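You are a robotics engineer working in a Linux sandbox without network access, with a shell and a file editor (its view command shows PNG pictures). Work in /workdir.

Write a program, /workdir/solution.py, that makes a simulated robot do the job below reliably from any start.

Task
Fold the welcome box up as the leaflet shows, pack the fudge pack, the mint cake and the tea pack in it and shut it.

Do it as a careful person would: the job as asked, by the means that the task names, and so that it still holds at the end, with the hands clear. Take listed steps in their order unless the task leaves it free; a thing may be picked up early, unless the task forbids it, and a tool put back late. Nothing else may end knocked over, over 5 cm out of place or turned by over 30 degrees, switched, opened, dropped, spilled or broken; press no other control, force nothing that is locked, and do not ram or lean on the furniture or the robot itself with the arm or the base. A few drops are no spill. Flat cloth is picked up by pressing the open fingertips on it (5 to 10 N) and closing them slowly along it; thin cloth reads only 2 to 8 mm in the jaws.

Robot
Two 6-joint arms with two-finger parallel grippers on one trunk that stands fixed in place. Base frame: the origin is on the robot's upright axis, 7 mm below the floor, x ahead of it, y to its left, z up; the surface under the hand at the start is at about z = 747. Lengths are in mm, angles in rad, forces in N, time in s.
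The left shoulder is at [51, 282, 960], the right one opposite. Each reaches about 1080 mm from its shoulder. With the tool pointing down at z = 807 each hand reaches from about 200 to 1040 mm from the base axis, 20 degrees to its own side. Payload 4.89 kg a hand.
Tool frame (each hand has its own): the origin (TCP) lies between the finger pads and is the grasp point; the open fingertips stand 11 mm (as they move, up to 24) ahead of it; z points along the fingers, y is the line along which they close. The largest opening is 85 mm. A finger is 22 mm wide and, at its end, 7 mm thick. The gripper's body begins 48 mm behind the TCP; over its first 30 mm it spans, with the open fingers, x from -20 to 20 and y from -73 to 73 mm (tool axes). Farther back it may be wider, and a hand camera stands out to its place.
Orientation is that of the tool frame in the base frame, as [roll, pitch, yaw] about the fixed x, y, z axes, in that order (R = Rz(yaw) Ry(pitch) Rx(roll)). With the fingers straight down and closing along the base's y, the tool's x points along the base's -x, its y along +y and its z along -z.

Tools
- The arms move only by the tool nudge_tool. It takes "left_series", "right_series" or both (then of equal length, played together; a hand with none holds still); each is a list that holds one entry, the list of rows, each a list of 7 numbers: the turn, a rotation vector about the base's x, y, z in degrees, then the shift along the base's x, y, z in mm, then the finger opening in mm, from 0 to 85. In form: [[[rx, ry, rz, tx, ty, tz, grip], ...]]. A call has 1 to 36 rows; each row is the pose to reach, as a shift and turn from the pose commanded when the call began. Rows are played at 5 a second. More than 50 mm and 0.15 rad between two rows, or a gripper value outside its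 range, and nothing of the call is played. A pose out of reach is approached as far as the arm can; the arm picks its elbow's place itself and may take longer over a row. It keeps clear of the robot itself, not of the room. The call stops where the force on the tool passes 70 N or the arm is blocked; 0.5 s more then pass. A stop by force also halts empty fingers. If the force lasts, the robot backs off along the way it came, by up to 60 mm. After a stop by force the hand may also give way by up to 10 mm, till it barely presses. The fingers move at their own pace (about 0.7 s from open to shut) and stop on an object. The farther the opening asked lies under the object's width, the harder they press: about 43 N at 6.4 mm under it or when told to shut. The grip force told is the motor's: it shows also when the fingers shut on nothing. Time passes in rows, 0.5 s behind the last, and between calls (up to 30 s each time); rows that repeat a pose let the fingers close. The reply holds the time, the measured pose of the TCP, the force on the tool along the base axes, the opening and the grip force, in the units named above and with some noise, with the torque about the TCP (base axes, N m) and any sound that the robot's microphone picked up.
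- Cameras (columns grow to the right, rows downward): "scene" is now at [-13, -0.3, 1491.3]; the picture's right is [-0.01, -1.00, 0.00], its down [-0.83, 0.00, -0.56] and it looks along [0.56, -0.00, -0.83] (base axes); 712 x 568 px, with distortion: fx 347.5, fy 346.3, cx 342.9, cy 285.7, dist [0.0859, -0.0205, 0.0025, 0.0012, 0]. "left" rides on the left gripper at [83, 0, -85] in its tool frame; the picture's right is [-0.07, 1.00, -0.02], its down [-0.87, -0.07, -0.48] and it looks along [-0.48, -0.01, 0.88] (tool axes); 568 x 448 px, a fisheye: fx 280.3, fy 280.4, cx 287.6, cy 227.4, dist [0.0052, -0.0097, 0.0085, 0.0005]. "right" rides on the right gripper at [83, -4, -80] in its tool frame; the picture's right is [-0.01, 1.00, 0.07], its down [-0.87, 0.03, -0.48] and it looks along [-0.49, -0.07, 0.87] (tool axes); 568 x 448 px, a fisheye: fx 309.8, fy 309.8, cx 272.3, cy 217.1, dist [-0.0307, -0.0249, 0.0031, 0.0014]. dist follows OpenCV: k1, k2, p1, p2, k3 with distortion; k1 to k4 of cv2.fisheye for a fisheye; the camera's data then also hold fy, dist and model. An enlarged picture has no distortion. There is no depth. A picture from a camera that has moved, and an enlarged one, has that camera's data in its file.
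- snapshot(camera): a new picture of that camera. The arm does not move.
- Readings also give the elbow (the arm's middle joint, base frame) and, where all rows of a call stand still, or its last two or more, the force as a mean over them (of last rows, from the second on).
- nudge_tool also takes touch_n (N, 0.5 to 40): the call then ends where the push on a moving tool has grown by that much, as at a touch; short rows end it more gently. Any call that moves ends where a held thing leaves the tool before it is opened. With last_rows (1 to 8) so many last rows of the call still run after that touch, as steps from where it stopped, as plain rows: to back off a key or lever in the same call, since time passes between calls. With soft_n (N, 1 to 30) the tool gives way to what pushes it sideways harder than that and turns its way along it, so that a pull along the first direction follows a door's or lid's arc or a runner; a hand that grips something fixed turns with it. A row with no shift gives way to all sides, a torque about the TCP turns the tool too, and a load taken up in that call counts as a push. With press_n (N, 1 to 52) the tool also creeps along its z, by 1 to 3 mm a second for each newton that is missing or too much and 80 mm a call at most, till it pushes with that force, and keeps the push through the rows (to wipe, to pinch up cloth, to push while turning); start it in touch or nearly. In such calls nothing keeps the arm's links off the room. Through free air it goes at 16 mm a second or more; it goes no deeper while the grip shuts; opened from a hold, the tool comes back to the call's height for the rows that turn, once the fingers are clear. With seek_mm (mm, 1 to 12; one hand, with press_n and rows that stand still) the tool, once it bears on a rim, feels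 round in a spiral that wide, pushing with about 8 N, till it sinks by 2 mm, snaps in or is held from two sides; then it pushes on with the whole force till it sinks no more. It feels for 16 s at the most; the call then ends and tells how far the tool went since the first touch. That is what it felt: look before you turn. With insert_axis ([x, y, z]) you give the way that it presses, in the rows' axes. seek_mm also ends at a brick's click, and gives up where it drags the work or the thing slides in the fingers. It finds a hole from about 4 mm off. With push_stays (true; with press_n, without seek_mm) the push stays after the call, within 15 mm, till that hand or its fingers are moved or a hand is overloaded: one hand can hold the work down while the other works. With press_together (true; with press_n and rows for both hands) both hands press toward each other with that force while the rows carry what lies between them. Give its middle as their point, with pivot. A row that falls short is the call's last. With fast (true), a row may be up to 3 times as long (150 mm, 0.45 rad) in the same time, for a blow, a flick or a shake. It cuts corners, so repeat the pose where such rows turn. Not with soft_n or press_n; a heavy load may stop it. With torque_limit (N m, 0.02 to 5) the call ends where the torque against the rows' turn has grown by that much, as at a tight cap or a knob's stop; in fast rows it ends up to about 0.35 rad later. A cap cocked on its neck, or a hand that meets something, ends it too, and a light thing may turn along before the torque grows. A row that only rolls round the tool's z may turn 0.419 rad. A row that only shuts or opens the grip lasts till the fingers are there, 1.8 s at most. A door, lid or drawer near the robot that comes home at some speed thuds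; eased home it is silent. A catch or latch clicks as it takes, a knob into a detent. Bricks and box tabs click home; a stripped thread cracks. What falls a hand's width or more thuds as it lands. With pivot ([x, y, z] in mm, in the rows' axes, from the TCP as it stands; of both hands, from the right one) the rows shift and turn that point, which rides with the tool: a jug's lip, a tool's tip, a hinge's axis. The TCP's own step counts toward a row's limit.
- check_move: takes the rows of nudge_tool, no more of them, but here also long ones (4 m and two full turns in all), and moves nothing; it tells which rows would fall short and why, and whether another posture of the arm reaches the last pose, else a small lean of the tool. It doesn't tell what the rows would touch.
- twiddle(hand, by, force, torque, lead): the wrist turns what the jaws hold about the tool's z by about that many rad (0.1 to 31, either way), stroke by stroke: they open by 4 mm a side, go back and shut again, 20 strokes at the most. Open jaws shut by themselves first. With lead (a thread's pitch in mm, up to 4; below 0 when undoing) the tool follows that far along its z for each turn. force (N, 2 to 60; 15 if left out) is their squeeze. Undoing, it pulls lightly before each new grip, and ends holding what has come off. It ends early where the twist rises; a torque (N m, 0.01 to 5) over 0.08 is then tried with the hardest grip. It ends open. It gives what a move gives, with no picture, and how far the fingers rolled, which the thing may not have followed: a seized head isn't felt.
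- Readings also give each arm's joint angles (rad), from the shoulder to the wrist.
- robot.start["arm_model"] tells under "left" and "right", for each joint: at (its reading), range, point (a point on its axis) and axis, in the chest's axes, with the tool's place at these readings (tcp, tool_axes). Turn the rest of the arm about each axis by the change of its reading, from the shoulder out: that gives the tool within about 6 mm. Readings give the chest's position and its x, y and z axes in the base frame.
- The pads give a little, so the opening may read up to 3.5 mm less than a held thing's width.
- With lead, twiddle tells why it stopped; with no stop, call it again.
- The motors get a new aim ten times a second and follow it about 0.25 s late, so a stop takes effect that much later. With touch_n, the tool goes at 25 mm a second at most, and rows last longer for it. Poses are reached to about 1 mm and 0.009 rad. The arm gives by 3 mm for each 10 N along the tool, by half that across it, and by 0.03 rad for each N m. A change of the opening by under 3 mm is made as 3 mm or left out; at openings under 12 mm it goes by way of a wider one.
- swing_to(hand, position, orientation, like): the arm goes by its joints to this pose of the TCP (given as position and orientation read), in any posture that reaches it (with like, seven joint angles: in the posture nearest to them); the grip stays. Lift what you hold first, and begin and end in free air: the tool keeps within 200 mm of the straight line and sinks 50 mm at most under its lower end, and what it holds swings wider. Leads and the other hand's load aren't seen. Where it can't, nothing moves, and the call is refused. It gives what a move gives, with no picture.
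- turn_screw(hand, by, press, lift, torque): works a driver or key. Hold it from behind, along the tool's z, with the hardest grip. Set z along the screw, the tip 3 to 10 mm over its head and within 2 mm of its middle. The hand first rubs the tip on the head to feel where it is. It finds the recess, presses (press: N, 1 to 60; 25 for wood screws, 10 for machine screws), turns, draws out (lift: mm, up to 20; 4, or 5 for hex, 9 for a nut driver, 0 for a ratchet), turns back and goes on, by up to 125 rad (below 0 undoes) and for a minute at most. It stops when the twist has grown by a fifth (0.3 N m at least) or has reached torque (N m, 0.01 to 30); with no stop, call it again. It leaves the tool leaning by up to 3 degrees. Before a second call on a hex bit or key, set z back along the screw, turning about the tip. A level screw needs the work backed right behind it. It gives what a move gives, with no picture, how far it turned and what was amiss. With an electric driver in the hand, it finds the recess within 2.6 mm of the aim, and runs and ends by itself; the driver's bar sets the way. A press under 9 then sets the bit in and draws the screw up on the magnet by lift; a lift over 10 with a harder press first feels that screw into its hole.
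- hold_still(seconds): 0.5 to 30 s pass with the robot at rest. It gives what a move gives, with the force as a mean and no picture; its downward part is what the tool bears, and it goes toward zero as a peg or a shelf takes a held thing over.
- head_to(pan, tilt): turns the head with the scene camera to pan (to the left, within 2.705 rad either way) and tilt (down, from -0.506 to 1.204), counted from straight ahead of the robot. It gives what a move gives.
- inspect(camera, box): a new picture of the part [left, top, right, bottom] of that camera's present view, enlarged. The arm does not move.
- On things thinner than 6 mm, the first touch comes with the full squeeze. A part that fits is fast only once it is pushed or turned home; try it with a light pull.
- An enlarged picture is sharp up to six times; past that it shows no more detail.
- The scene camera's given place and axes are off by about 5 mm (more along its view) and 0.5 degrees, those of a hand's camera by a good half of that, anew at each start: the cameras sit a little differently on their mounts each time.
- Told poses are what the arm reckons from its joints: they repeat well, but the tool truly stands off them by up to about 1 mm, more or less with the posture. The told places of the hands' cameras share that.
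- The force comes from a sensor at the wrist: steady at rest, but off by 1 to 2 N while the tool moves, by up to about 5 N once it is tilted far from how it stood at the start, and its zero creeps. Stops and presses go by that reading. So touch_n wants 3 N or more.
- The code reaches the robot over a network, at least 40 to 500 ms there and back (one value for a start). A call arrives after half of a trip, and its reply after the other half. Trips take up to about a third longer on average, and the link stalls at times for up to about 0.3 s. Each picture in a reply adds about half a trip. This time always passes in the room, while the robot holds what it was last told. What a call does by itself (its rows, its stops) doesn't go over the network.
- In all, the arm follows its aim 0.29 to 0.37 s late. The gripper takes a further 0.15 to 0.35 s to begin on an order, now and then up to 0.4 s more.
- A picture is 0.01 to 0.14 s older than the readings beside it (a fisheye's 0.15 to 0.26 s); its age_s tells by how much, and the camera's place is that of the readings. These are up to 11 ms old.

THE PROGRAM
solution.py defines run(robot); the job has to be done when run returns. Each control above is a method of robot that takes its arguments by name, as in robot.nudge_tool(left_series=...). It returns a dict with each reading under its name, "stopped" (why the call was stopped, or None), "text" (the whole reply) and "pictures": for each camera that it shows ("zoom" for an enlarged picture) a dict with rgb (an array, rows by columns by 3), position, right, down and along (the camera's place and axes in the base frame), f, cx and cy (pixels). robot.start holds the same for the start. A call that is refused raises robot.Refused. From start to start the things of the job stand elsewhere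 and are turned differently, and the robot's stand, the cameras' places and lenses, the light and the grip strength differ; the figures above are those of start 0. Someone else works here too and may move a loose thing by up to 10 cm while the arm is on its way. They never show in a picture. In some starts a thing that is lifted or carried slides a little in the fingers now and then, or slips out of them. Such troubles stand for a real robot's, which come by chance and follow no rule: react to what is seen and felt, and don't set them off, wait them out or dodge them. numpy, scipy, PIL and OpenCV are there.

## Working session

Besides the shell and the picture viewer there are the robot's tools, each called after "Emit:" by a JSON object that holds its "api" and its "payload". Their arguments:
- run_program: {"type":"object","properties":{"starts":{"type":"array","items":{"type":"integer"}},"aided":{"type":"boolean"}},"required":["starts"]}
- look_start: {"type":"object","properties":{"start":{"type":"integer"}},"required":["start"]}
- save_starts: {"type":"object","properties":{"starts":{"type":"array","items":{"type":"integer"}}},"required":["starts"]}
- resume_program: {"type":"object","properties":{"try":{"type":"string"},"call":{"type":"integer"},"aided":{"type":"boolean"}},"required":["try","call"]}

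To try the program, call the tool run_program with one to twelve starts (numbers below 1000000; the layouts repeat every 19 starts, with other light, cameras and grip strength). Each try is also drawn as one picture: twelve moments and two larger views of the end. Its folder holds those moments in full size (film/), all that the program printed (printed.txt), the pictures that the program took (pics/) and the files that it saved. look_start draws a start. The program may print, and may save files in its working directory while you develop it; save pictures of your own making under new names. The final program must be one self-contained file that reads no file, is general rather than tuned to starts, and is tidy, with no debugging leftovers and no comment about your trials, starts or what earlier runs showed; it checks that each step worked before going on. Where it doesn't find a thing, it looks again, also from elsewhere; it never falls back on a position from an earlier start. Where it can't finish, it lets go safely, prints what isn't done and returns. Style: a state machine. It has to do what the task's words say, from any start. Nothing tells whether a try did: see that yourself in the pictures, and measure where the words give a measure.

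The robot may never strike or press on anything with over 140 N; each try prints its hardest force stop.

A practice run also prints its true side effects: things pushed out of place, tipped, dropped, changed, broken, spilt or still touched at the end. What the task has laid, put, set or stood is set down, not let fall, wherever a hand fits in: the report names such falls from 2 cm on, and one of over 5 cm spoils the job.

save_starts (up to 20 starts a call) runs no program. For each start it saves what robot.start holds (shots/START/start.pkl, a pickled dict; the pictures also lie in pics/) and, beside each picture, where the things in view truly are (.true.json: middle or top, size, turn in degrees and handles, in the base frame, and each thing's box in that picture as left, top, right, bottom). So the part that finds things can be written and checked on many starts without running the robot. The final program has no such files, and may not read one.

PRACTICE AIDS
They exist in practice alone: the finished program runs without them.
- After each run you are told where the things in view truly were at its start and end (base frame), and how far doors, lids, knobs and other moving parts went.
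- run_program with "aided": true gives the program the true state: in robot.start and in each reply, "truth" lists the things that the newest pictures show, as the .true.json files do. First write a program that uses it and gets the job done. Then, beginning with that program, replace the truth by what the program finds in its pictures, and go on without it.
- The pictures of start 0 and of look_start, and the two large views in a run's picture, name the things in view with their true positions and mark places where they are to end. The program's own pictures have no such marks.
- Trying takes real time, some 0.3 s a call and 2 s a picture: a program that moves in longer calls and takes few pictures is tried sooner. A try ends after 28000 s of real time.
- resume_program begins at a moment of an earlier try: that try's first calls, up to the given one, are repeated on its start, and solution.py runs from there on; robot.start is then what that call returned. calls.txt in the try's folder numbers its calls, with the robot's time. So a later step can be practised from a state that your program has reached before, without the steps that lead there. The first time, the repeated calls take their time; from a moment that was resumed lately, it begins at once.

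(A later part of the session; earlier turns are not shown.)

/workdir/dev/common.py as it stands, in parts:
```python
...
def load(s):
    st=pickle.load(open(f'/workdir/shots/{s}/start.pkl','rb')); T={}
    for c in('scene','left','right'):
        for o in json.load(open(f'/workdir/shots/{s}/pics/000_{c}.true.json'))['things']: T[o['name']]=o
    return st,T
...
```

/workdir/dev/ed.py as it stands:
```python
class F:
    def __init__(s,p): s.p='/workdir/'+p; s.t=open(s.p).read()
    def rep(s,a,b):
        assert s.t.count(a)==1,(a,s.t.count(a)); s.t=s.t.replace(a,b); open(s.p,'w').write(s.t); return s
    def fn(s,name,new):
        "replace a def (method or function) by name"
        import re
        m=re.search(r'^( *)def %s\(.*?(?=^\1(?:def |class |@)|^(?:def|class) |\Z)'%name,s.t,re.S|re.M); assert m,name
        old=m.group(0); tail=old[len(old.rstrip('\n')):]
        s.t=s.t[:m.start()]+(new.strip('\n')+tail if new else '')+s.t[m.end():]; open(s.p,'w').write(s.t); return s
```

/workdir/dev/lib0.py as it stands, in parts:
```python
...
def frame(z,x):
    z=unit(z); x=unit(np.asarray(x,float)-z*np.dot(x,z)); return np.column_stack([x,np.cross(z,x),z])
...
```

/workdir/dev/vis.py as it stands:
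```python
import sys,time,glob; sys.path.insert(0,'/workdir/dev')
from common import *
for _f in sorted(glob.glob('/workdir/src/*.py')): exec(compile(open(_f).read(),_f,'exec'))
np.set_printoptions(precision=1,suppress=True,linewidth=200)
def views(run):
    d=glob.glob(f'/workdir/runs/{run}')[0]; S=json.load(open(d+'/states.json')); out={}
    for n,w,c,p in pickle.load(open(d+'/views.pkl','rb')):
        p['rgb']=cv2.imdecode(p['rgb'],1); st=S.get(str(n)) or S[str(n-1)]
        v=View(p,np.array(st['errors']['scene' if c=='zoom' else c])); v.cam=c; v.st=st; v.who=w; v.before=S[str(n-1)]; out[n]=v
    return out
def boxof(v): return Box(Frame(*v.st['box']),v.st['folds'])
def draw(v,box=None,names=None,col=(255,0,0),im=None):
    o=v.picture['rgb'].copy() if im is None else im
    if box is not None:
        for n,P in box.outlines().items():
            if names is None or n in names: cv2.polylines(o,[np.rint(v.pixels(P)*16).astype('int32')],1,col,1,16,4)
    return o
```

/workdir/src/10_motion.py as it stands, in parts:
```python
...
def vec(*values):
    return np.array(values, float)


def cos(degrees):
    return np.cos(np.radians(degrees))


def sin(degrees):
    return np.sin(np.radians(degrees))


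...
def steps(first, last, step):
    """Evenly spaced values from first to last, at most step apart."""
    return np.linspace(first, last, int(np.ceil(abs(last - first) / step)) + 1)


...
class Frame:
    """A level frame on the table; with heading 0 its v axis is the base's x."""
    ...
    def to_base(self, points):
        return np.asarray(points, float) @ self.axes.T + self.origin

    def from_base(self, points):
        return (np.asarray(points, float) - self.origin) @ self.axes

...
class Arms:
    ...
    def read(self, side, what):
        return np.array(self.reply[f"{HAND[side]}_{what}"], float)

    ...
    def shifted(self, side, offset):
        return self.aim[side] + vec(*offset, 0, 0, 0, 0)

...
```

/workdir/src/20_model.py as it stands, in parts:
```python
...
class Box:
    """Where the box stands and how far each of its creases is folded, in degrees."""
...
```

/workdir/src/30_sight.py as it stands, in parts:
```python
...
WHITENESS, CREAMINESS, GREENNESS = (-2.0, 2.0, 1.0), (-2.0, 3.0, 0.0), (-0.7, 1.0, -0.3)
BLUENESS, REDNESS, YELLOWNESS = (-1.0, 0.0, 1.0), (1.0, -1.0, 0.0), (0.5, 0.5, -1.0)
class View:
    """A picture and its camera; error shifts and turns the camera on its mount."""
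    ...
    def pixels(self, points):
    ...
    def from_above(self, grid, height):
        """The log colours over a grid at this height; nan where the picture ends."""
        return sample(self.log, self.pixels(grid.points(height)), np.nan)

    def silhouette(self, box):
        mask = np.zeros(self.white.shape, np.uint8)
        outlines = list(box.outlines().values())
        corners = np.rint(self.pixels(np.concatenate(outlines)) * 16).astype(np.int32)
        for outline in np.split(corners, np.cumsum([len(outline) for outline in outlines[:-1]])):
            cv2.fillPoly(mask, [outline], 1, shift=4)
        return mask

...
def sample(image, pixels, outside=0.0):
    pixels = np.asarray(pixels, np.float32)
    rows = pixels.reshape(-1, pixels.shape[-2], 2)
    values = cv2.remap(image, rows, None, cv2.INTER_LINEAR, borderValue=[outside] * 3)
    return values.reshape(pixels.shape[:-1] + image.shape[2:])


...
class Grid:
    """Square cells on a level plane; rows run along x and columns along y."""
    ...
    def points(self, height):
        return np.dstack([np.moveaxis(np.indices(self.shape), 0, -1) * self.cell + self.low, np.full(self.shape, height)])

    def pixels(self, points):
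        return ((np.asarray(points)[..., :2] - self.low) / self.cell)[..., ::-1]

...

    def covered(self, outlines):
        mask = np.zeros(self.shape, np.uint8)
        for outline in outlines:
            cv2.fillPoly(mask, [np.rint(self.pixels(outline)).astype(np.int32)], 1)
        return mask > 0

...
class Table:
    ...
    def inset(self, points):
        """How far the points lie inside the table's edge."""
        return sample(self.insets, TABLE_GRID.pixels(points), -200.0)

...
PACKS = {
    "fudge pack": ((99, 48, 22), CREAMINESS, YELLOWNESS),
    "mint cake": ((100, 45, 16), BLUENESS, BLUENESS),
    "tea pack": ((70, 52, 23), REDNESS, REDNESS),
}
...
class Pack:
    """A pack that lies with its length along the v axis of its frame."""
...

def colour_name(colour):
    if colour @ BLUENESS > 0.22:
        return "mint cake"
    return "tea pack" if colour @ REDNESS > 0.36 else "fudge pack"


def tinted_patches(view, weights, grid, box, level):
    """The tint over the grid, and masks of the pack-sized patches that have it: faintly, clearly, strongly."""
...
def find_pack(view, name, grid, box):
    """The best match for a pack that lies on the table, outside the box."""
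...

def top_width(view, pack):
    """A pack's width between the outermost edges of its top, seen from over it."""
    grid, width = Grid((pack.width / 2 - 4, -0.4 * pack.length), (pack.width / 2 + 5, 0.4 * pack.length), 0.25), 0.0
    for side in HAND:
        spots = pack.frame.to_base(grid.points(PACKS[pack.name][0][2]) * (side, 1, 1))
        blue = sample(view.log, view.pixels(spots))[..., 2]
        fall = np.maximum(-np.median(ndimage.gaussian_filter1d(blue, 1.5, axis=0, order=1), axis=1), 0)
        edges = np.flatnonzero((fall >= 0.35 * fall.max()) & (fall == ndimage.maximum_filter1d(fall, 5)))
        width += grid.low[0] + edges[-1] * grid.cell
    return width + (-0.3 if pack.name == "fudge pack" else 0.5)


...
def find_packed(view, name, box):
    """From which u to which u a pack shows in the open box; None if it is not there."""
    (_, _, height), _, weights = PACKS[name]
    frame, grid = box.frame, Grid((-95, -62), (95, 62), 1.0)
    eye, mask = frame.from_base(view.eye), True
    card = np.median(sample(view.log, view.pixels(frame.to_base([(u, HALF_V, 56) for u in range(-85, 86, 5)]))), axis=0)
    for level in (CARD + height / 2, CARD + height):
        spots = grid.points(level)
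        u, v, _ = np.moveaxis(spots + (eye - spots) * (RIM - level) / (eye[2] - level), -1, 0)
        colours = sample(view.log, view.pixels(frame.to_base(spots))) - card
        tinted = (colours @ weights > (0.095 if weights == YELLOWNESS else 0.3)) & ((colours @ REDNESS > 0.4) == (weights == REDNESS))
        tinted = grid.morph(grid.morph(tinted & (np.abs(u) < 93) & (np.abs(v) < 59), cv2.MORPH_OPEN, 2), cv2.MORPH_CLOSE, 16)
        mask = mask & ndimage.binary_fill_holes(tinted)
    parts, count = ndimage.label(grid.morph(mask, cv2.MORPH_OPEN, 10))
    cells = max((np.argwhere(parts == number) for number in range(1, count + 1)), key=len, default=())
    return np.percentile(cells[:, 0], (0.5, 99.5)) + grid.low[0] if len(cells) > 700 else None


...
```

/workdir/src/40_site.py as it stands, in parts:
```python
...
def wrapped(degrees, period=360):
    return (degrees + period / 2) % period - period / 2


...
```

View /tmp/a.png

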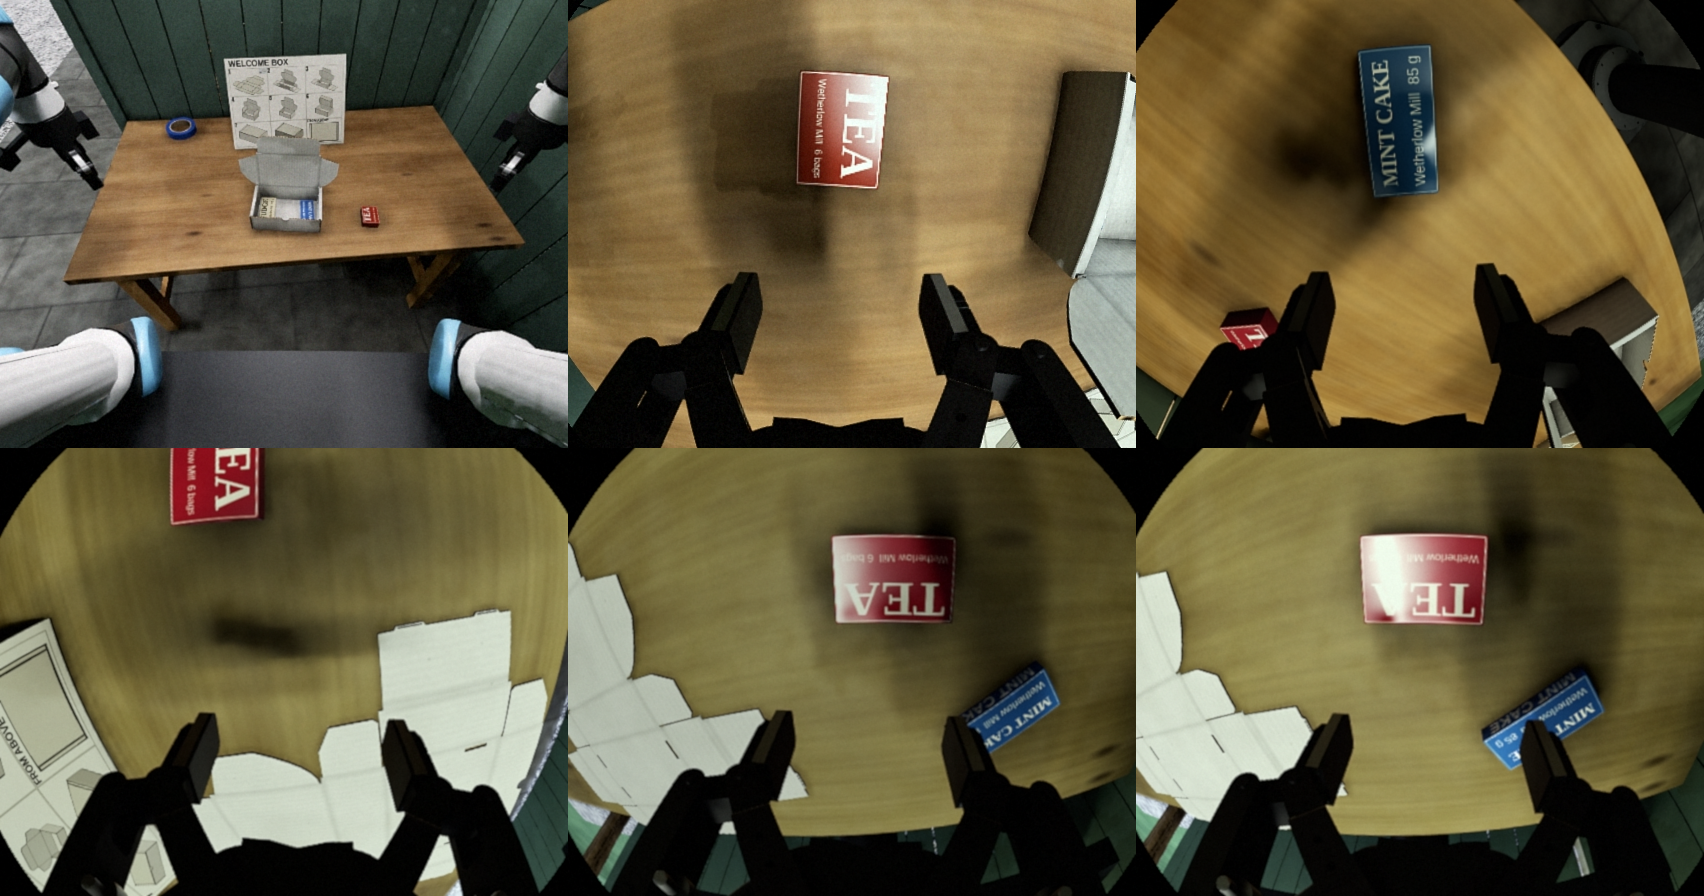

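```bash
cd /workdir && sed -n '/^TABLE_GRID/,/^PACKS/p' src/30_sight.py; cat dev/packs.py; python3 - <<'E'
exec(open('/workdir/dev/vis.py').read())
B=views('068_start18'); ims=[]
for n,g in ((281,Grid((380,-424),(760,-44),1.25)),(289,Grid((380,-424),(760,-44),1.25))):
    v=B[n]; b=boxof(v); print(find_pack(v,'tea pack',g,b))
    t,m=tinted_patches(v,REDNESS,g,b,b.frame.origin[2]+23); print(np.nanpercentile(t[130:175,135:170],[10,50,90]),np.nanpercentile(t[100:200,60:110],[10,50,90]),[x[120:185,125:180].sum()*1.56 for x in m])
E
```

```text
TABLE_GRID = Grid((130, -760), (1350, 760), 4.0)


class Table:
    """The table top as seen round the flat blank: where it ends and what stands on it."""

    def __init__(self, view, box, packs):
        grid = TABLE_GRID
        colours = cv2.GaussianBlur(view.from_above(grid, box.frame.origin[2]), (3, 3), 2)
        from_blank = -grid.depth(grid.covered(box.outlines().values()))
        colours -= np.nanmedian(colours[(from_blank > 20) & (from_blank < 120)], axis=0)
        light = colours.mean(axis=2)
        hues = colours - light[..., None]
        oddness = np.linalg.norm(hues, axis=2) / np.linalg.norm(np.nanmedian(hues[from_blank < -10], axis=0))
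        loose = (from_blank < 12) | (grid.depth(grid.covered([pack.outline() for pack in packs])) > -35)
        even = grid.morph(light, cv2.MORPH_GRADIENT, 8) < 0.16
        patches, count = ndimage.label(grid.morph(even & (oddness < 0.7) & (light > -1.1) & ~loose, cv2.MORPH_OPEN, 44))
        wooden = [number for number in range(1, count + 1)
                  if np.median(oddness[patches == number]) < 0.3 and np.median(light[patches == number]) > -0.55]
        hull = cv2.convexHull(cv2.findNonZero(np.uint8(np.isin(patches, wooden))))
        self.insets = grid.depth(cv2.fillConvexPoly(np.zeros(grid.shape, np.uint8), hull, 1) > 0) + 8
        standing = grid.morph((oddness > 0.6 - 0.5 * np.minimum(light, 0)) & ~loose, cv2.MORPH_OPEN, 16) > 0
        ahead = grid.points(0)[..., 0]
        standing = (standing & (self.insets > 45)) | (ahead > 1300)
        self.height, self.clearances = box.frame.origin[2], -grid.depth(standing)
        self.bareness = -grid.depth(np.maximum.accumulate(standing & (ahead > box.frame.origin[0] + 200), axis=0))

    def inset(self, points):
        """How far the points lie inside the table's edge."""
        return sample(self.insets, TABLE_GRID.pixels(points), -200.0)

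    def clearance(self, points):
        """How far the points are from the things that stand on the table."""
        return sample(self.clearances, TABLE_GRID.pixels(points), 200.0)

    def is_bare_behind(self, points, eye):
        """False for points that the eye sees against the leaflet or another standing thing."""
        behind = eye + (points - eye) * (eye[2] - self.height) / np.maximum(eye[2] - points[:, 2:], 1)
        return sample(self.bareness, TABLE_GRID.pixels(behind)) > 8


# name: (usual length, width and height; tint against wood; tint against card)
PACKS = {
"packs.py glob: find_pack on all recorded scene glances vs truth"
import sys; G=sys.argv[1]; sys.argv=['',"none"]
exec(open('/workdir/dev/replay.py').read())
ims=[]; grid=Grid((190, -680), (1100, 680), 2.5); E_=[]
for d in sorted(glob.glob('/workdir/runs/'+G)):
    r=d.split('/')[-1]; V=views(r); T=table_of(V); last=None
    for n,v in V.items():
        if v.who!='glances' or v.before['state']=='find_blank': continue
        b=boxof(v); v.table=None if v.before['state']=='choose_site' else T; key=[v.st['T'][k]['centre'] for k in PACKS]
        if last is not None and np.abs(np.array(key)-last).max()<10: continue
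        last=np.array(key)
        for k in PACKS:
            t=v.st['T'][k]
            if np.abs(b.frame.from_base(t['centre'])[:2]).max()<100: continue
            p=find_pack(v,k,grid,b); e=p and np.linalg.norm(p.frame.origin[:2]-t['centre'][:2]); E_.append(e or 99)
            if e is None or e>9:
                print(r,n,k,t['centre'],p and (p.frame.origin,round(p.length),round(p.width)))
                o=np.nan_to_num(np.exp(v.from_above(grid,b.frame.origin[2]+20))-10).clip(0,255).astype('uint8')
                if p: cv2.polylines(o,[grid.pixels(p.outline()).astype('int32')],1,(255,0,255))
                ims.append(o[::-1,::-1].copy())
print(len(E_),np.percentile(E_,(50,90)))
if ims: sheet(ims[:6],3)
None
[0.3 0.6 0.8] [0.2 0.3 0.3] [np.float64(2853.2400000000002), np.float64(1822.0800000000002), np.float64(822.12)]
None
[-0.   0.3  1. ] [0.2 0.2 0.2] [np.float64(2547.48), np.float64(2463.2400000000002), np.float64(2160.6)]
```

```bash
cd /workdir && cat dev/replay.py | head -20; python3 - <<'E'
exec(open('dev/ed.py').read())
s=open('src/30_sight.py').read()
a=s.index('def colour_name'); b=s.index('def top_width')
s=s[:a]+'''def oblongs(view, grid, ground, name, headings, scales):
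    """Where the view shows all four edges of a top like this pack's: (clarity, pack), the clearest first."""
    (*size, height), _ = PACKS[name]
    down, across = np.nan_to_num(np.gradient(view.from_above(grid, ground + height), axis=(0, 1)))
    clarities, shapes = np.zeros(grid.shape, np.float32), np.zeros((*grid.shape, 2))
    for heading in headings:
        normals = np.float32([(cos(heading), sin(heading)), (sin(heading), -cos(heading))])
        steep = [np.maximum.reduce(cv2.split(np.abs(x * down + y * across))) for x, y in normals]
        lines = [grid.smeared(steep[k] / (steep[k] + 2 * steep[1 - k] + 0.06), normals[1 - k] * 0.85 * size[1 - k]) for k in (0, 1)]
        for scale in scales:
            sides = [grid.shifted(lines[k], normals[k] * size[k] * scale * half) for k in (0, 1) for half in (-0.5, 0.5)]
            clarity = np.minimum.reduce(sides) / 3 + sum(sides) / 6
            shapes[clarity > clarities] = heading, scale
            clarities = np.maximum(clarity, clarities)
    peaks = (clarities == ndimage.maximum_filter(clarities, int(20 / grid.cell))) & (clarities > 0.2)
    found = [(clarity, Pack(name, Frame(*middle, heading), *vec(*size) * scale))
             for clarity, middle, (heading, scale) in zip(clarities[peaks], grid.points(ground)[peaks], shapes[peaks])]
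    return sorted(found, key=lambda entry: -entry[0])


'''+s[b:]
s=s.replace('(99, 48, 22), CREAMINESS, YELLOWNESS','(100, 47.5, 22), YELLOWNESS').replace('(100, 45, 16), BLUENESS, BLUENESS','(100, 45.3, 16), BLUENESS').replace('(70, 52, 23), REDNESS, REDNESS','(70, 52, 23), REDNESS').replace('tint against wood; tint against card','tint against card')
s=s.replace('''    def covered(self, outlines):''','''    def shifted(self, image, offset):
        return cv2.warpAffine(image, np.column_stack([np.eye(2), offset[::-1] / self.cell]), self.shape[::-1])

    def smeared(self, image, stroke):
        """The mean over a straight stroke through each cell."""
        half = int(np.linalg.norm(stroke) / self.cell / 2) + 2
        ends = [tuple(int(16 * (half + x)) for x in stroke[::-1] * share / self.cell) for share in (-0.5, 0.5)]
        kernel = cv2.line(np.zeros((2 * half + 1,) * 2, np.uint8), *ends, 255, 1, cv2.LINE_AA, 4)
        return cv2.filter2D(image, -1, np.float32(kernel / kernel.sum()))

    def covered(self, outlines):''')
s=s.replace("(_, _, height), _, weights = PACKS[name]","(_, _, height), weights = PACKS[name]")
open('src/30_sight.py','w').write(s)
E
cat > dev/packdata.py <<'E'
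"cache of pack views -> /tmp/pk.pkl: (tag, cam, picture, error, box, folds, truths, aim)"
exec(open('/workdir/dev/vis.py').read())
import os
out=[]
for d in sorted(glob.glob('/workdir/runs/'+sys.argv[1])):
    if not os.path.exists(d+'/views.pkl'): continue
    r=d.split('/')[-1]; last={}
    for n,v in views(r).items():
        if v.who not in('glances','locate') or v.before['state']=='find_blank' or not all(k in v.st['T'] for k in PACKS): continue
        aim=v.st['aim']['-1' if v.cam=='left' else '1']
        key=np.array([v.st['T'][k]['centre'] for k in PACKS]+[aim[:3],v.st['box'][:3],[v.st['folds']['back'],0,0]])
        if v.cam in last and np.abs(key-last[v.cam]).max()<10: continue
        last[v.cam]=key; p=dict(v.picture); p['rgb']=cv2.imencode('.png',p['rgb'])[1]
        out.append((r[1:4]+r[9:]+':%d'%n,v.cam,p,v.st['errors'][v.cam],v.st['box'],v.st['folds'],{k:v.st['T'][k] for k in PACKS},aim))
pickle.dump(out,open('/tmp/pk.pkl','wb')); print(len(out),sum(o[1]=='scene' for o in out))
for k in PACKS: r=np.array([o[6][k]['size'] for o in out]); r=-np.sort(-r,1); print(k,r.min(0),r.max(0),(r[:,0]/r[:,1]).min(),(r[:,0]/r[:,1]).max())
E
python3 dev/packdata.py '06[2348]_start*'
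cat > /tmp/e.py <<'E'
exec(open('/workdir/dev/vis.py').read())
D=pickle.load(open('/tmp/pk.pkl','rb')); R=[]; t0=time.time()
for tag,cam,p,e,b,f,T,aim in D[int(sys.argv[1])::2]:
    p['rgb']=cv2.imdecode(p['rgb'],1); v=View(p,np.array(e)); box=Box(Frame(*b),f)
    names=[k for k in PACKS if np.abs(box.frame.from_base(T[k]['centre'])[:2]).max()>100]
    if cam!='scene': names=[min(names,key=lambda k:np.linalg.norm(np.array(T[k]['centre'][:2])-aim[:2]))]
    for k in names:
        c=np.array(T[k]['centre'][:2]); g=Grid((190,-680),(1100,680),2.5) if cam=='scene' else Grid(c-190,c+190,1.5)
        sil=v.silhouette(box)
        for rank,(cl,pk) in enumerate([x for x in oblongs(v,g,b[2],k,range(-90,90,5),np.linspace(.93,1.08,4 if cam=='scene' else 6)) if sample(sil,v.pixels([x[1].frame.origin+(0,0,20)]))[0]==0][:8]):
            H=PACKS[k][0][2]; G=Grid((-1,-1),(1.01,1.01),.125).points(H); ring=np.abs(G[...,:2]).max(2)>.99
            ins=sample(v.log,v.pixels(pk.frame.to_base(G*(pk.width*.42,pk.length*.45,1))),np.nan).reshape(-1,3)
            out=sample(v.log,v.pixels(pk.frame.to_base(G*(pk.width/2+22,pk.length/2+22,.5))),np.nan)[ring]
            who=min(PACKS,key=lambda n:np.linalg.norm(pk.frame.origin[:2]-T[n]['centre'][:2]))
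            R.append(dict(tag=tag,cam=cam,k=k,rank=rank,cl=cl,err=np.linalg.norm(pk.frame.origin[:2]-c),ang=wrapped(pk.frame.heading-T[k]['yaw'],180),ins=ins,out=out,at=pk.frame.origin,who=who if np.linalg.norm(pk.frame.origin[:2]-T[who]['centre'][:2])<50 else '-'))
pickle.dump(R,open('/tmp/R%s.pkl'%sys.argv[1],'wb')); print(time.time()-t0)
E
export OMP_NUM_THREADS=1 OPENCV_FOR_THREADS_NUM=1; python3 /tmp/e.py 0 & python3 /tmp/e.py 1; wait
```

```text
"replay.py run_glob [state...]: runs each state's looking offline on the recorded pictures"
exec(open('/workdir/dev/vis.py').read())
SH={'left ':'L','right ':'R','front':'F','back':'B',' ear':'e'}
def short(n):
    for a,b in SH.items(): n=n.replace(a,b)
    return n
class Act(Exception): pass
class E:
    def close_up(s,b): return s.v
    def snapshot(s): s.wided=True; return s.v
class H:
    def __getattr__(s,n): raise Act(n)
Job.hands=H()
def table_of(V):
    v=[v for v in V.values() if v.before['state']=='choose_site'][0]; b=boxof(v)
    return Table(v,b,[p for n in PACKS if (p:=find_pack(v,n,Grid((190, -680), (1100, 680), 2.5),b))])
if __name__=='__main__':
  for d in sorted(glob.glob('/workdir/runs/'+sys.argv[1])):
    r=d.split('/')[-1]; V=views(r); T=table_of(V)
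    for n,v in V.items():
251 134
fudge pack [93. 45. 20.] [105.  50.  24.] 2.066666666666667 2.108695652173913
mint cake [93. 42. 15.] [108.  49.  17.] 2.186046511627907 2.25
tea pack [65. 48. 22.] [76. 56. 25.] 1.3265306122448979 1.3571428571428572
259.46258521080017
263.835889339447
```

```bash
cd /workdir && cat > /tmp/f.py <<'E'
import pickle,numpy as np,collections,warnings; warnings.simplefilter('ignore')
np.set_printoptions(precision=2,suppress=True,linewidth=200)
R=pickle.load(open('/tmp/R0.pkl','rb'))+pickle.load(open('/tmp/R1.pkl','rb'))
def feat(r):
    i,o=r['ins'],r['out']; P=np.nanpercentile
    return [r['cl'],P(i@(-1,0,1),75),P(i@(1,-1,0),75),P(i@(1,-1,0),75)-P(o@(1,-1,0),50),P(i@(-2,3,0),60)-P(o@(-2,3,0),70),P(o@(1,0,-1),50)]
for cam in(True,False):
  for k in('fudge pack','mint cake','tea pack'):
    S=[r for r in R if r['k']==k and (r['cam']=='scene')==cam]; tags={r['tag'] for r in S}
    good=[r for r in S if r['err']<12 and abs(r['ang'])<12]
    print('scene' if cam else 'hand',k,len(tags),'ranks',sorted(collections.Counter(r['rank'] for r in good).items()),'missing',sorted(tags-{r['tag'] for r in good})[:8])
    F=np.array([feat(r) for r in good]); print('   good',F.min(0),F.max(0),'err',np.percentile([r['err'] for r in good],[50,100]),np.abs([r['ang'] for r in good]).max())
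    for who in {r['who'] for r in S}:
        F=np.array([feat(r) for r in S if r['who']==who and not(r['err']<12 and abs(r['ang'])<12)])
        if len(F): print('   ',who[:4],np.nanmin(F,0),np.nanmax(F,0),len(F))
E
python3 /tmp/f.py
```

```text
scene fudge pack 85 ranks [(0, 84), (6, 1)] missing []
   good [ 0.39 -0.32 -0.05 -0.34  0.47  0.3 ] [ 0.76 -0.02  0.8   0.45  1.74  1.06] err [2.83 6.02] 3.0
    - [ 0.35 -0.92 -0.45 -0.66 -3.   -0.48] [0.54 1.9  0.67 0.51 1.51 1.21] 433
    tea  [ 0.35 -1.    0.67  0.55 -2.22  0.02] [ 0.52 -0.42  1.43  1.05 -0.58  0.84] 49
    mint [ 0.37  0.53 -0.47 -0.68  0.1  -0.06] [ 0.68  1.13  0.19 -0.01  1.84  1.2 ] 97
    fudg [ 0.38 -0.31  0.11 -0.18 -0.23  0.35] [ 0.44 -0.12  0.41  0.07  1.58  0.91] 16
scene mint cake 106 ranks [(0, 29), (1, 77)] missing []
   good [ 0.54  0.53 -0.48 -0.68  0.37  0.04] [ 0.7   1.14 -0.14 -0.28  1.87  1.2 ] err [3.54 7.63] 3.0
    - [ 0.34 -1.2  -0.5  -0.7  -3.22 -0.89] [0.53 1.91 0.53 0.6  1.59 1.17] 561
    tea  [ 0.34 -1.01  0.67  0.41 -3.16  0.02] [ 0.52 -0.42  1.45  1.08 -0.27  0.85] 71
    fudg [ 0.39 -0.32 -0.05 -0.35 -0.2   0.3 ] [ 0.77 -0.02  0.79  0.43  1.73  1.06] 97
    mint [ 0.38  0.08 -0.32 -0.55 -1.19 -0.21] [0.53 1.   0.08 0.29 0.83 0.77] 13
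scene tea pack 134 ranks [(0, 90), (1, 25), (2, 3), (3, 7), (4, 3), (5, 1), (6, 3)] missing ['62_6:242', '68_16:229']
   good [ 0.39 -0.78  0.65  0.42 -2.02  0.29] [ 0.6  -0.47  1.33  1.05 -0.61  1.14] err [3.16 9.96] 4.0
    - [ 0.32 -1.21 -0.38 -0.57 -3.21 -1.28] [0.51 1.87 0.57 0.73 1.41 0.86] 594
    mint [ 0.37  0.64 -0.44 -0.67  0.33  0.13] [ 0.43  1.16 -0.19 -0.32  1.82  1.14] 78
    fudg [ 0.39 -0.32 -0.05 -0.35 -0.01  0.29] [ 0.5  -0.02  0.43  0.07  1.71  1.06] 166
    tea  [ 0.37 -0.92  0.74  0.46 -2.09  0.36] [ 0.58 -0.48  1.31  1.13 -0.68  1.15] 102
hand fudge pack 35 ranks [(0, 35)] missing []
   good [ 0.56 -0.32 -0.06 -0.3   0.45  0.13] [ 0.73  0.03  0.1  -0.05  1.86  1.15] err [1.41 3.54] 2.0
    - [ 0.27 -1.21 -0.42 -0.51 -2.2  -0.08] [0.43 0.68 0.42 0.52 0.57 1.08] 107
    tea  [ 0.31 -0.7   0.37  0.19 -2.01  0.19] [ 0.38 -0.13  1.49  1.29 -0.5   0.84] 11
    mint [ 0.31  0.95 -0.32 -0.53  1.3   0.41] [0.58 1.18 0.27 0.06 1.84 0.42] 5
    fudg [ 0.27 -1.23 -0.04 -0.22 -1.02  0.15] [0.43 0.04 0.38 0.22 1.48 1.12] 122
hand mint cake 31 ranks [(0, 31)] missing []
   good [ 0.65  0.71 -0.24 -0.5   0.29 -0.07] [ 0.77  1.47 -0.06 -0.06  1.91  1.08] err [1.12 3.54] 3.0
    - [ 0.29 -1.26 -0.35 -0.44 -2.93 -0.74] [0.42 0.85 0.65 0.67 1.12 1.04] 148
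    tea  [ 0.29 -0.71  0.94  0.64 -1.7   0.45] [ 0.54 -0.19  1.57  1.48  0.07  0.67] 9
    mint [ 0.28 -1.01 -0.21 -0.41 -1.89 -0.08] [0.5  1.59 0.39 0.26 1.85 1.06] 60
hand tea pack 51 ranks [(0, 49), (3, 1)] missing ['63_10:49']
   good [ 0.28 -0.69  0.59  0.42 -3.12  0.17] [ 0.73 -0.05  1.77  1.69  0.72  0.86] err [1.12 4.3 ] 4.0
    - [ 0.26 -1.3  -0.37 -0.32 -2.71 -0.09] [0.47 0.4  0.52 0.44 1.39 1.18] 257
    mint [ 0.3   0.07 -0.21 -0.39 -1.61  0.01] [0.63 1.12 0.13 0.06 1.37 0.64] 11
    fudg [ 0.37 -0.21  0.07 -0.13  0.31  0.37] [ 0.4  -0.2   0.18  0.08  0.67  0.84] 2
    tea  [ 0.26 -0.94  0.15 -1.09 -1.75 -0.02] [ 0.52 -0.09  1.76  1.65  0.25  1.31] 88
```

```bash
cd /workdir && python3 - <<'E'
exec(open('dev/ed.py').read())
F('src/30_sight.py').rep('def top_width(','''def tint_match(view, pack):
    """By how much the top has more of the pack's tint than the wood round it; 0 if it has another pack's colour."""
    (_, _, height), weights, _ = PACKS[pack.name]
    square = Grid((-1, -1), (1.13, 1.13), 0.125).points(height)
    top, around = (sample(view.log, view.pixels(pack.frame.to_base(square * size))) for size in (
        (0.42 * pack.width, 0.45 * pack.length, 1), (pack.width / 2 + 24, pack.length / 2 + 24, 0.5)))
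    blue, red = (np.percentile(top @ tint, 75) for tint in (BLUENESS, REDNESS))
    if pack.name != ("mint cake" if blue > 0.28 else "tea pack" if red > 0.42 else "fudge pack"):
        return 0.0
    return np.percentile(top @ weights, 70) - np.percentile(around[np.abs(square[..., :2]).max(axis=2) == 1] @ weights, 75)


def find_pack(view, name, grid, box):
    """The best match for a pack that lies on the table, outside the box."""
    card, best = view.silhouette(box), (0.58, None)
    for clarity, pack in oblongs(view, grid, box.frame.origin[2], name, range(-90, 90, 6), (0.94, 1.0, 1.06))[:150]:
        middle = pack.frame.origin
        if not sample(card, view.pixels([middle + (0, 0, 20)]))[0] and (view.table is None or view.table.inset([middle])[0] > -25):
            best = max(best, (clarity + 0.4 * min(tint_match(view, pack), 0.6), pack), key=lambda entry: entry[0])
    return best[1]


def sharpened(view, pack):
    """The pack as a close view shows it, to a millimetre."""
    middle, headings = pack.frame.origin, pack.frame.heading + np.arange(-5, 6)
    pack = oblongs(view, Grid(middle[:2] - 75, middle[:2] + 75, 0.8), middle[2], pack.name, headings, steps(0.9, 1.11, 0.015))[0][1]
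    pack.width = top_width(view, pack)
    return pack


def top_width(''').rep('(100, 47.5, 22), YELLOWNESS','(100, 47.5, 22), CREAMINESS, YELLOWNESS').rep('(100, 45.3, 16), BLUENESS','(100, 45, 16), BLUENESS, BLUENESS').rep('(70, 52, 23), REDNESS','(70, 52, 23), REDNESS, REDNESS').rep('; tint against card','; tint against wood; tint against card').rep("(_, _, height), weights = PACKS[name]","(_, _, height), _, weights = PACKS[name]").rep("(*size, height), _ = PACKS[name]","*size, height = PACKS[name][0]").rep(" & (clarities > 0.2)"," & (clarities > 0)")
E
cat > /tmp/e.py <<'E'
exec(open('/workdir/dev/vis.py').read())
D=pickle.load(open('/tmp/pk.pkl','rb')); R=[]; t0=time.time()
for tag,cam,p,e,b,f,T,aim in D[int(sys.argv[1])::2]:
    p['rgb']=cv2.imdecode(p['rgb'],1); v=View(p,np.array(e)); box=Box(Frame(*b),f)
    names=[k for k in PACKS if np.abs(box.frame.from_base(T[k]['centre'])[:2]).max()>100]
    if cam!='scene': names=[min(names,key=lambda k:np.linalg.norm(np.array(T[k]['centre'][:2])-aim[:2]))]
    for k in names:
        c=np.array(T[k]['centre'][:2]); g=Grid((230,-680),(1080,680),2.5) if cam=='scene' else Grid(c-190,c+190,2)
        sil=v.silhouette(box); C=[]
        for cl,pk in oblongs(v,g,b[2],k,range(-90,90,6),(.94,1,1.06))[:150]:
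            if sample(sil,v.pixels([pk.frame.origin+(0,0,20)]))[0]: continue
            t=tint_match(v,pk); C.append((cl+.4*min(t,.6),cl,t,np.linalg.norm(pk.frame.origin[:2]-c),pk))
        C.sort(key=lambda x:-x[0]); near=[x for x in C if x[3]<55][:1]; far=[x for x in C if x[3]>=55][0]
        pk=near and near[0][4]
        if pk and cam!='scene': pk=sharpened(v,pk)
        R.append(dict(tag=tag,cam=cam,k=k,true=near[0][:3] if near else (0,0,0),false=far[:3],fat=far[4].frame.origin[:2],err=(*pk.frame.from_base(T[k]['centre'])[:2],wrapped(pk.frame.heading-T[k]['yaw'],180),pk.width-sorted(T[k]['size'])[1]) if pk else (99,)*4))
pickle.dump(R,open('/tmp/R%s.pkl'%sys.argv[1],'wb')); print(time.time()-t0)
E
cat > /tmp/f.py <<'E'
import pickle,numpy as np
np.set_printoptions(precision=2,suppress=True,linewidth=200)
R=pickle.load(open('/tmp/R0.pkl','rb'))+pickle.load(open('/tmp/R1.pkl','rb'))
for cam in(True,False):
  for k in('fudge pack','mint cake','tea pack'):
    S=[r for r in R if r['k']==k and (r['cam']=='scene')==cam]
    E=np.array([r['err'] for r in S]); print('scene' if cam else 'hand',k,'err med',np.median(E,0),'p5',np.percentile(E,5,0),'p95',np.percentile(E,95,0))
    print('  low',*['%s %s'%(r['tag'],np.array(r['true'])) for r in sorted(S,key=lambda r:r['true'][0])[:5]])
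    print('  false',*['%s %s%s'%(r['tag'],np.array(r['false']),r['fat'].round()) for r in sorted(S,key=lambda r:-r['false'][0])[:3]])
    print('  bad',*['%s %.2f %s'%(r['tag'],r['true'][1],np.array(r['err']).round()) for r in S if (np.abs(r['err'])>((9,9,9,99) if cam else (2.5,4,3,2))).any()][:8])
E
export OMP_NUM_THREADS=1 OPENCV_FOR_THREADS_NUM=1; python3 /tmp/e.py 0 & python3 /tmp/e.py 1; wait; python3 /tmp/f.py; cp /tmp/e.py dev/packeval.py; cp /tmp/f.py dev/packsum.py
```

```text
181.08058404922485
182.6578722000122
scene fudge pack err med [ 0.88  0.15 -1.    1.35] p5 [-2.33 -3.94 -3.   -0.35] p95 [3.4  4.72 3.   2.5 ]
  low 63_14:57 [0.65 0.41 1.02] 64_14:272 [0.84 0.6  1.38] 64_14:57 [0.84 0.6  1.38] 64_14:42 [0.84 0.6  1.38] 68_14:51 [0.85 0.61 1.41]
  false 63_17:234 [0.68 0.68 0.  ][ 488. -338.] 63_17:43 [0.68 0.68 0.  ][ 488. -338.] 63_1:226 [0.67 0.67 0.  ][ 368. -315.]
  bad 63_14:57 0.41 [ 4. 32.  6. -4.]
scene mint cake err med [ 0.5   0.03 -0.5   1.  ] p5 [-4.32 -2.56 -2.   -1.3 ] p95 [3.4  4.55 2.   4.45]
  low 62_12:49 [0.77 0.53 1.22] 62_12:266 [0.77 0.53 1.22] 68_13:203 [0.78 0.54 1.34] 62_12:237 [0.78 0.54 1.22] 68_13:36 [0.78 0.54 1.35]
  false 63_3:197 [0.74 0.74 0.  ][ 568. -282.] 63_3:20 [0.74 0.74 0.  ][ 568. -282.] 62_3:222 [0.74 0.74 0.  ][ 575. -310.]
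  bad
scene tea pack err med [ 1.36 -0.8   0.    0.12] p5 [-23.06  -3.87  -4.    -1.  ] p95 [25.76  3.5   3.    4.12]
  low 68_16:229 [0.32 0.32 0.  ] 62_6:242 [0.43 0.3  0.32] 64_5:272 [0.59 0.4  0.48] 64_5:240 [0.6  0.41 0.47] 64_5:20 [0.6  0.41 0.48]
  false 64_4:20 [0.56 0.32 0.75][ 775. -218.] 68_13:203 [0.56 0.32 0.61][600. 408.] 64_4:196 [0.55 0.31 0.72][ 775. -225.]
  bad 63_14:20 0.46 [25.  1. -1. -1.] 63_14:38 0.48 [25.  1. -1. -1.] 64_7:194 0.47 [-26.  -1.  -4.  -1.] 64_7:226 0.47 [-26.  -1.  -4.  -1.] 64_7:276 0.47 [-26.  -1.  -4.  -1.] 68_14:20 0.47 [25.  1. -1. -1.] 68_14:36 0.47 [25.  1. -1. -1.] 68_15:50 0.54 [18. -0. -2. -1.]
hand fudge pack err med [ 0.34 -1.13  0.   -0.23] p5 [-1.26 -2.94 -1.   -1.5 ] p95 [ 1.14 -0.04  1.    1.03]
  low 68_11:219 [0.65 0.52 0.32] 63_17:244 [0.8  0.56 0.75] 63_12:248 [0.81 0.57 1.25] 68_18:197 [0.81 0.57 1.22] 63_12:230 [0.82 0.58 1.12]
  false 63_12:230 [0.58 0.37 0.54][209. 515.] 68_7:196 [0.57 0.57 0.  ][ 838. -280.] 64_7:198 [0.57 0.57 0.  ][ 838. -280.]
  bad 64_14:276 0.66 [ 1. -6. -1. -5.]
hand mint cake err med [ 0.   -1.14  0.    0.13] p5 [-1.41 -2.44 -1.   -0.54] p95 [ 1.02 -0.05  1.    0.73]
  low 63_12:25 [0.83 0.59 1.39] 62_12:38 [0.83 0.59 1.42] 62_12:269 [0.84 0.6  1.6 ] 63_12:283 [0.84 0.6  1.53] 68_9:246 [0.84 0.6  1.75]
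  false 63_1:263 [0.57 0.33 0.85][ 370. -378.] 64_2:266 [0.54 0.3  1.35][ 687. -329.] 68_18:240 [0.53 0.29 0.63][ 730. -301.]
  bad
hand tea pack err med [ 0.2  -0.61  0.   -0.29] p5 [-1.7  -2.26 -1.   -1.33] p95 [2.55 0.84 1.5  0.92]
  low 63_10:49 [0.2 0.2 0. ] 68_15:29 [0.56 0.32 1.47] 68_11:281 [0.68 0.51 0.43] 64_0:267 [0.69 0.45 0.87] 68_15:33 [0.72 0.58 0.35]
  false 68_15:31 [0.62 0.62 0.  ][ 581. -297.] 64_14:342 [0.48 0.48 0.  ][ 458. -483.] 68_15:33 [0.45 0.45 0.  ][ 589. -311.]
  bad 63_3:270 0.60 [-3.  1.  0. -0.] 68_15:31 0.57 [ 3. -0. -1. -0.] 68_15:300 0.59 [ 3. -0.  0.  0.] 63_10:49 0.20 [-66.  -3.  78.   2.] 68_15:29 0.32 [17.  6. 87. -9.]
```

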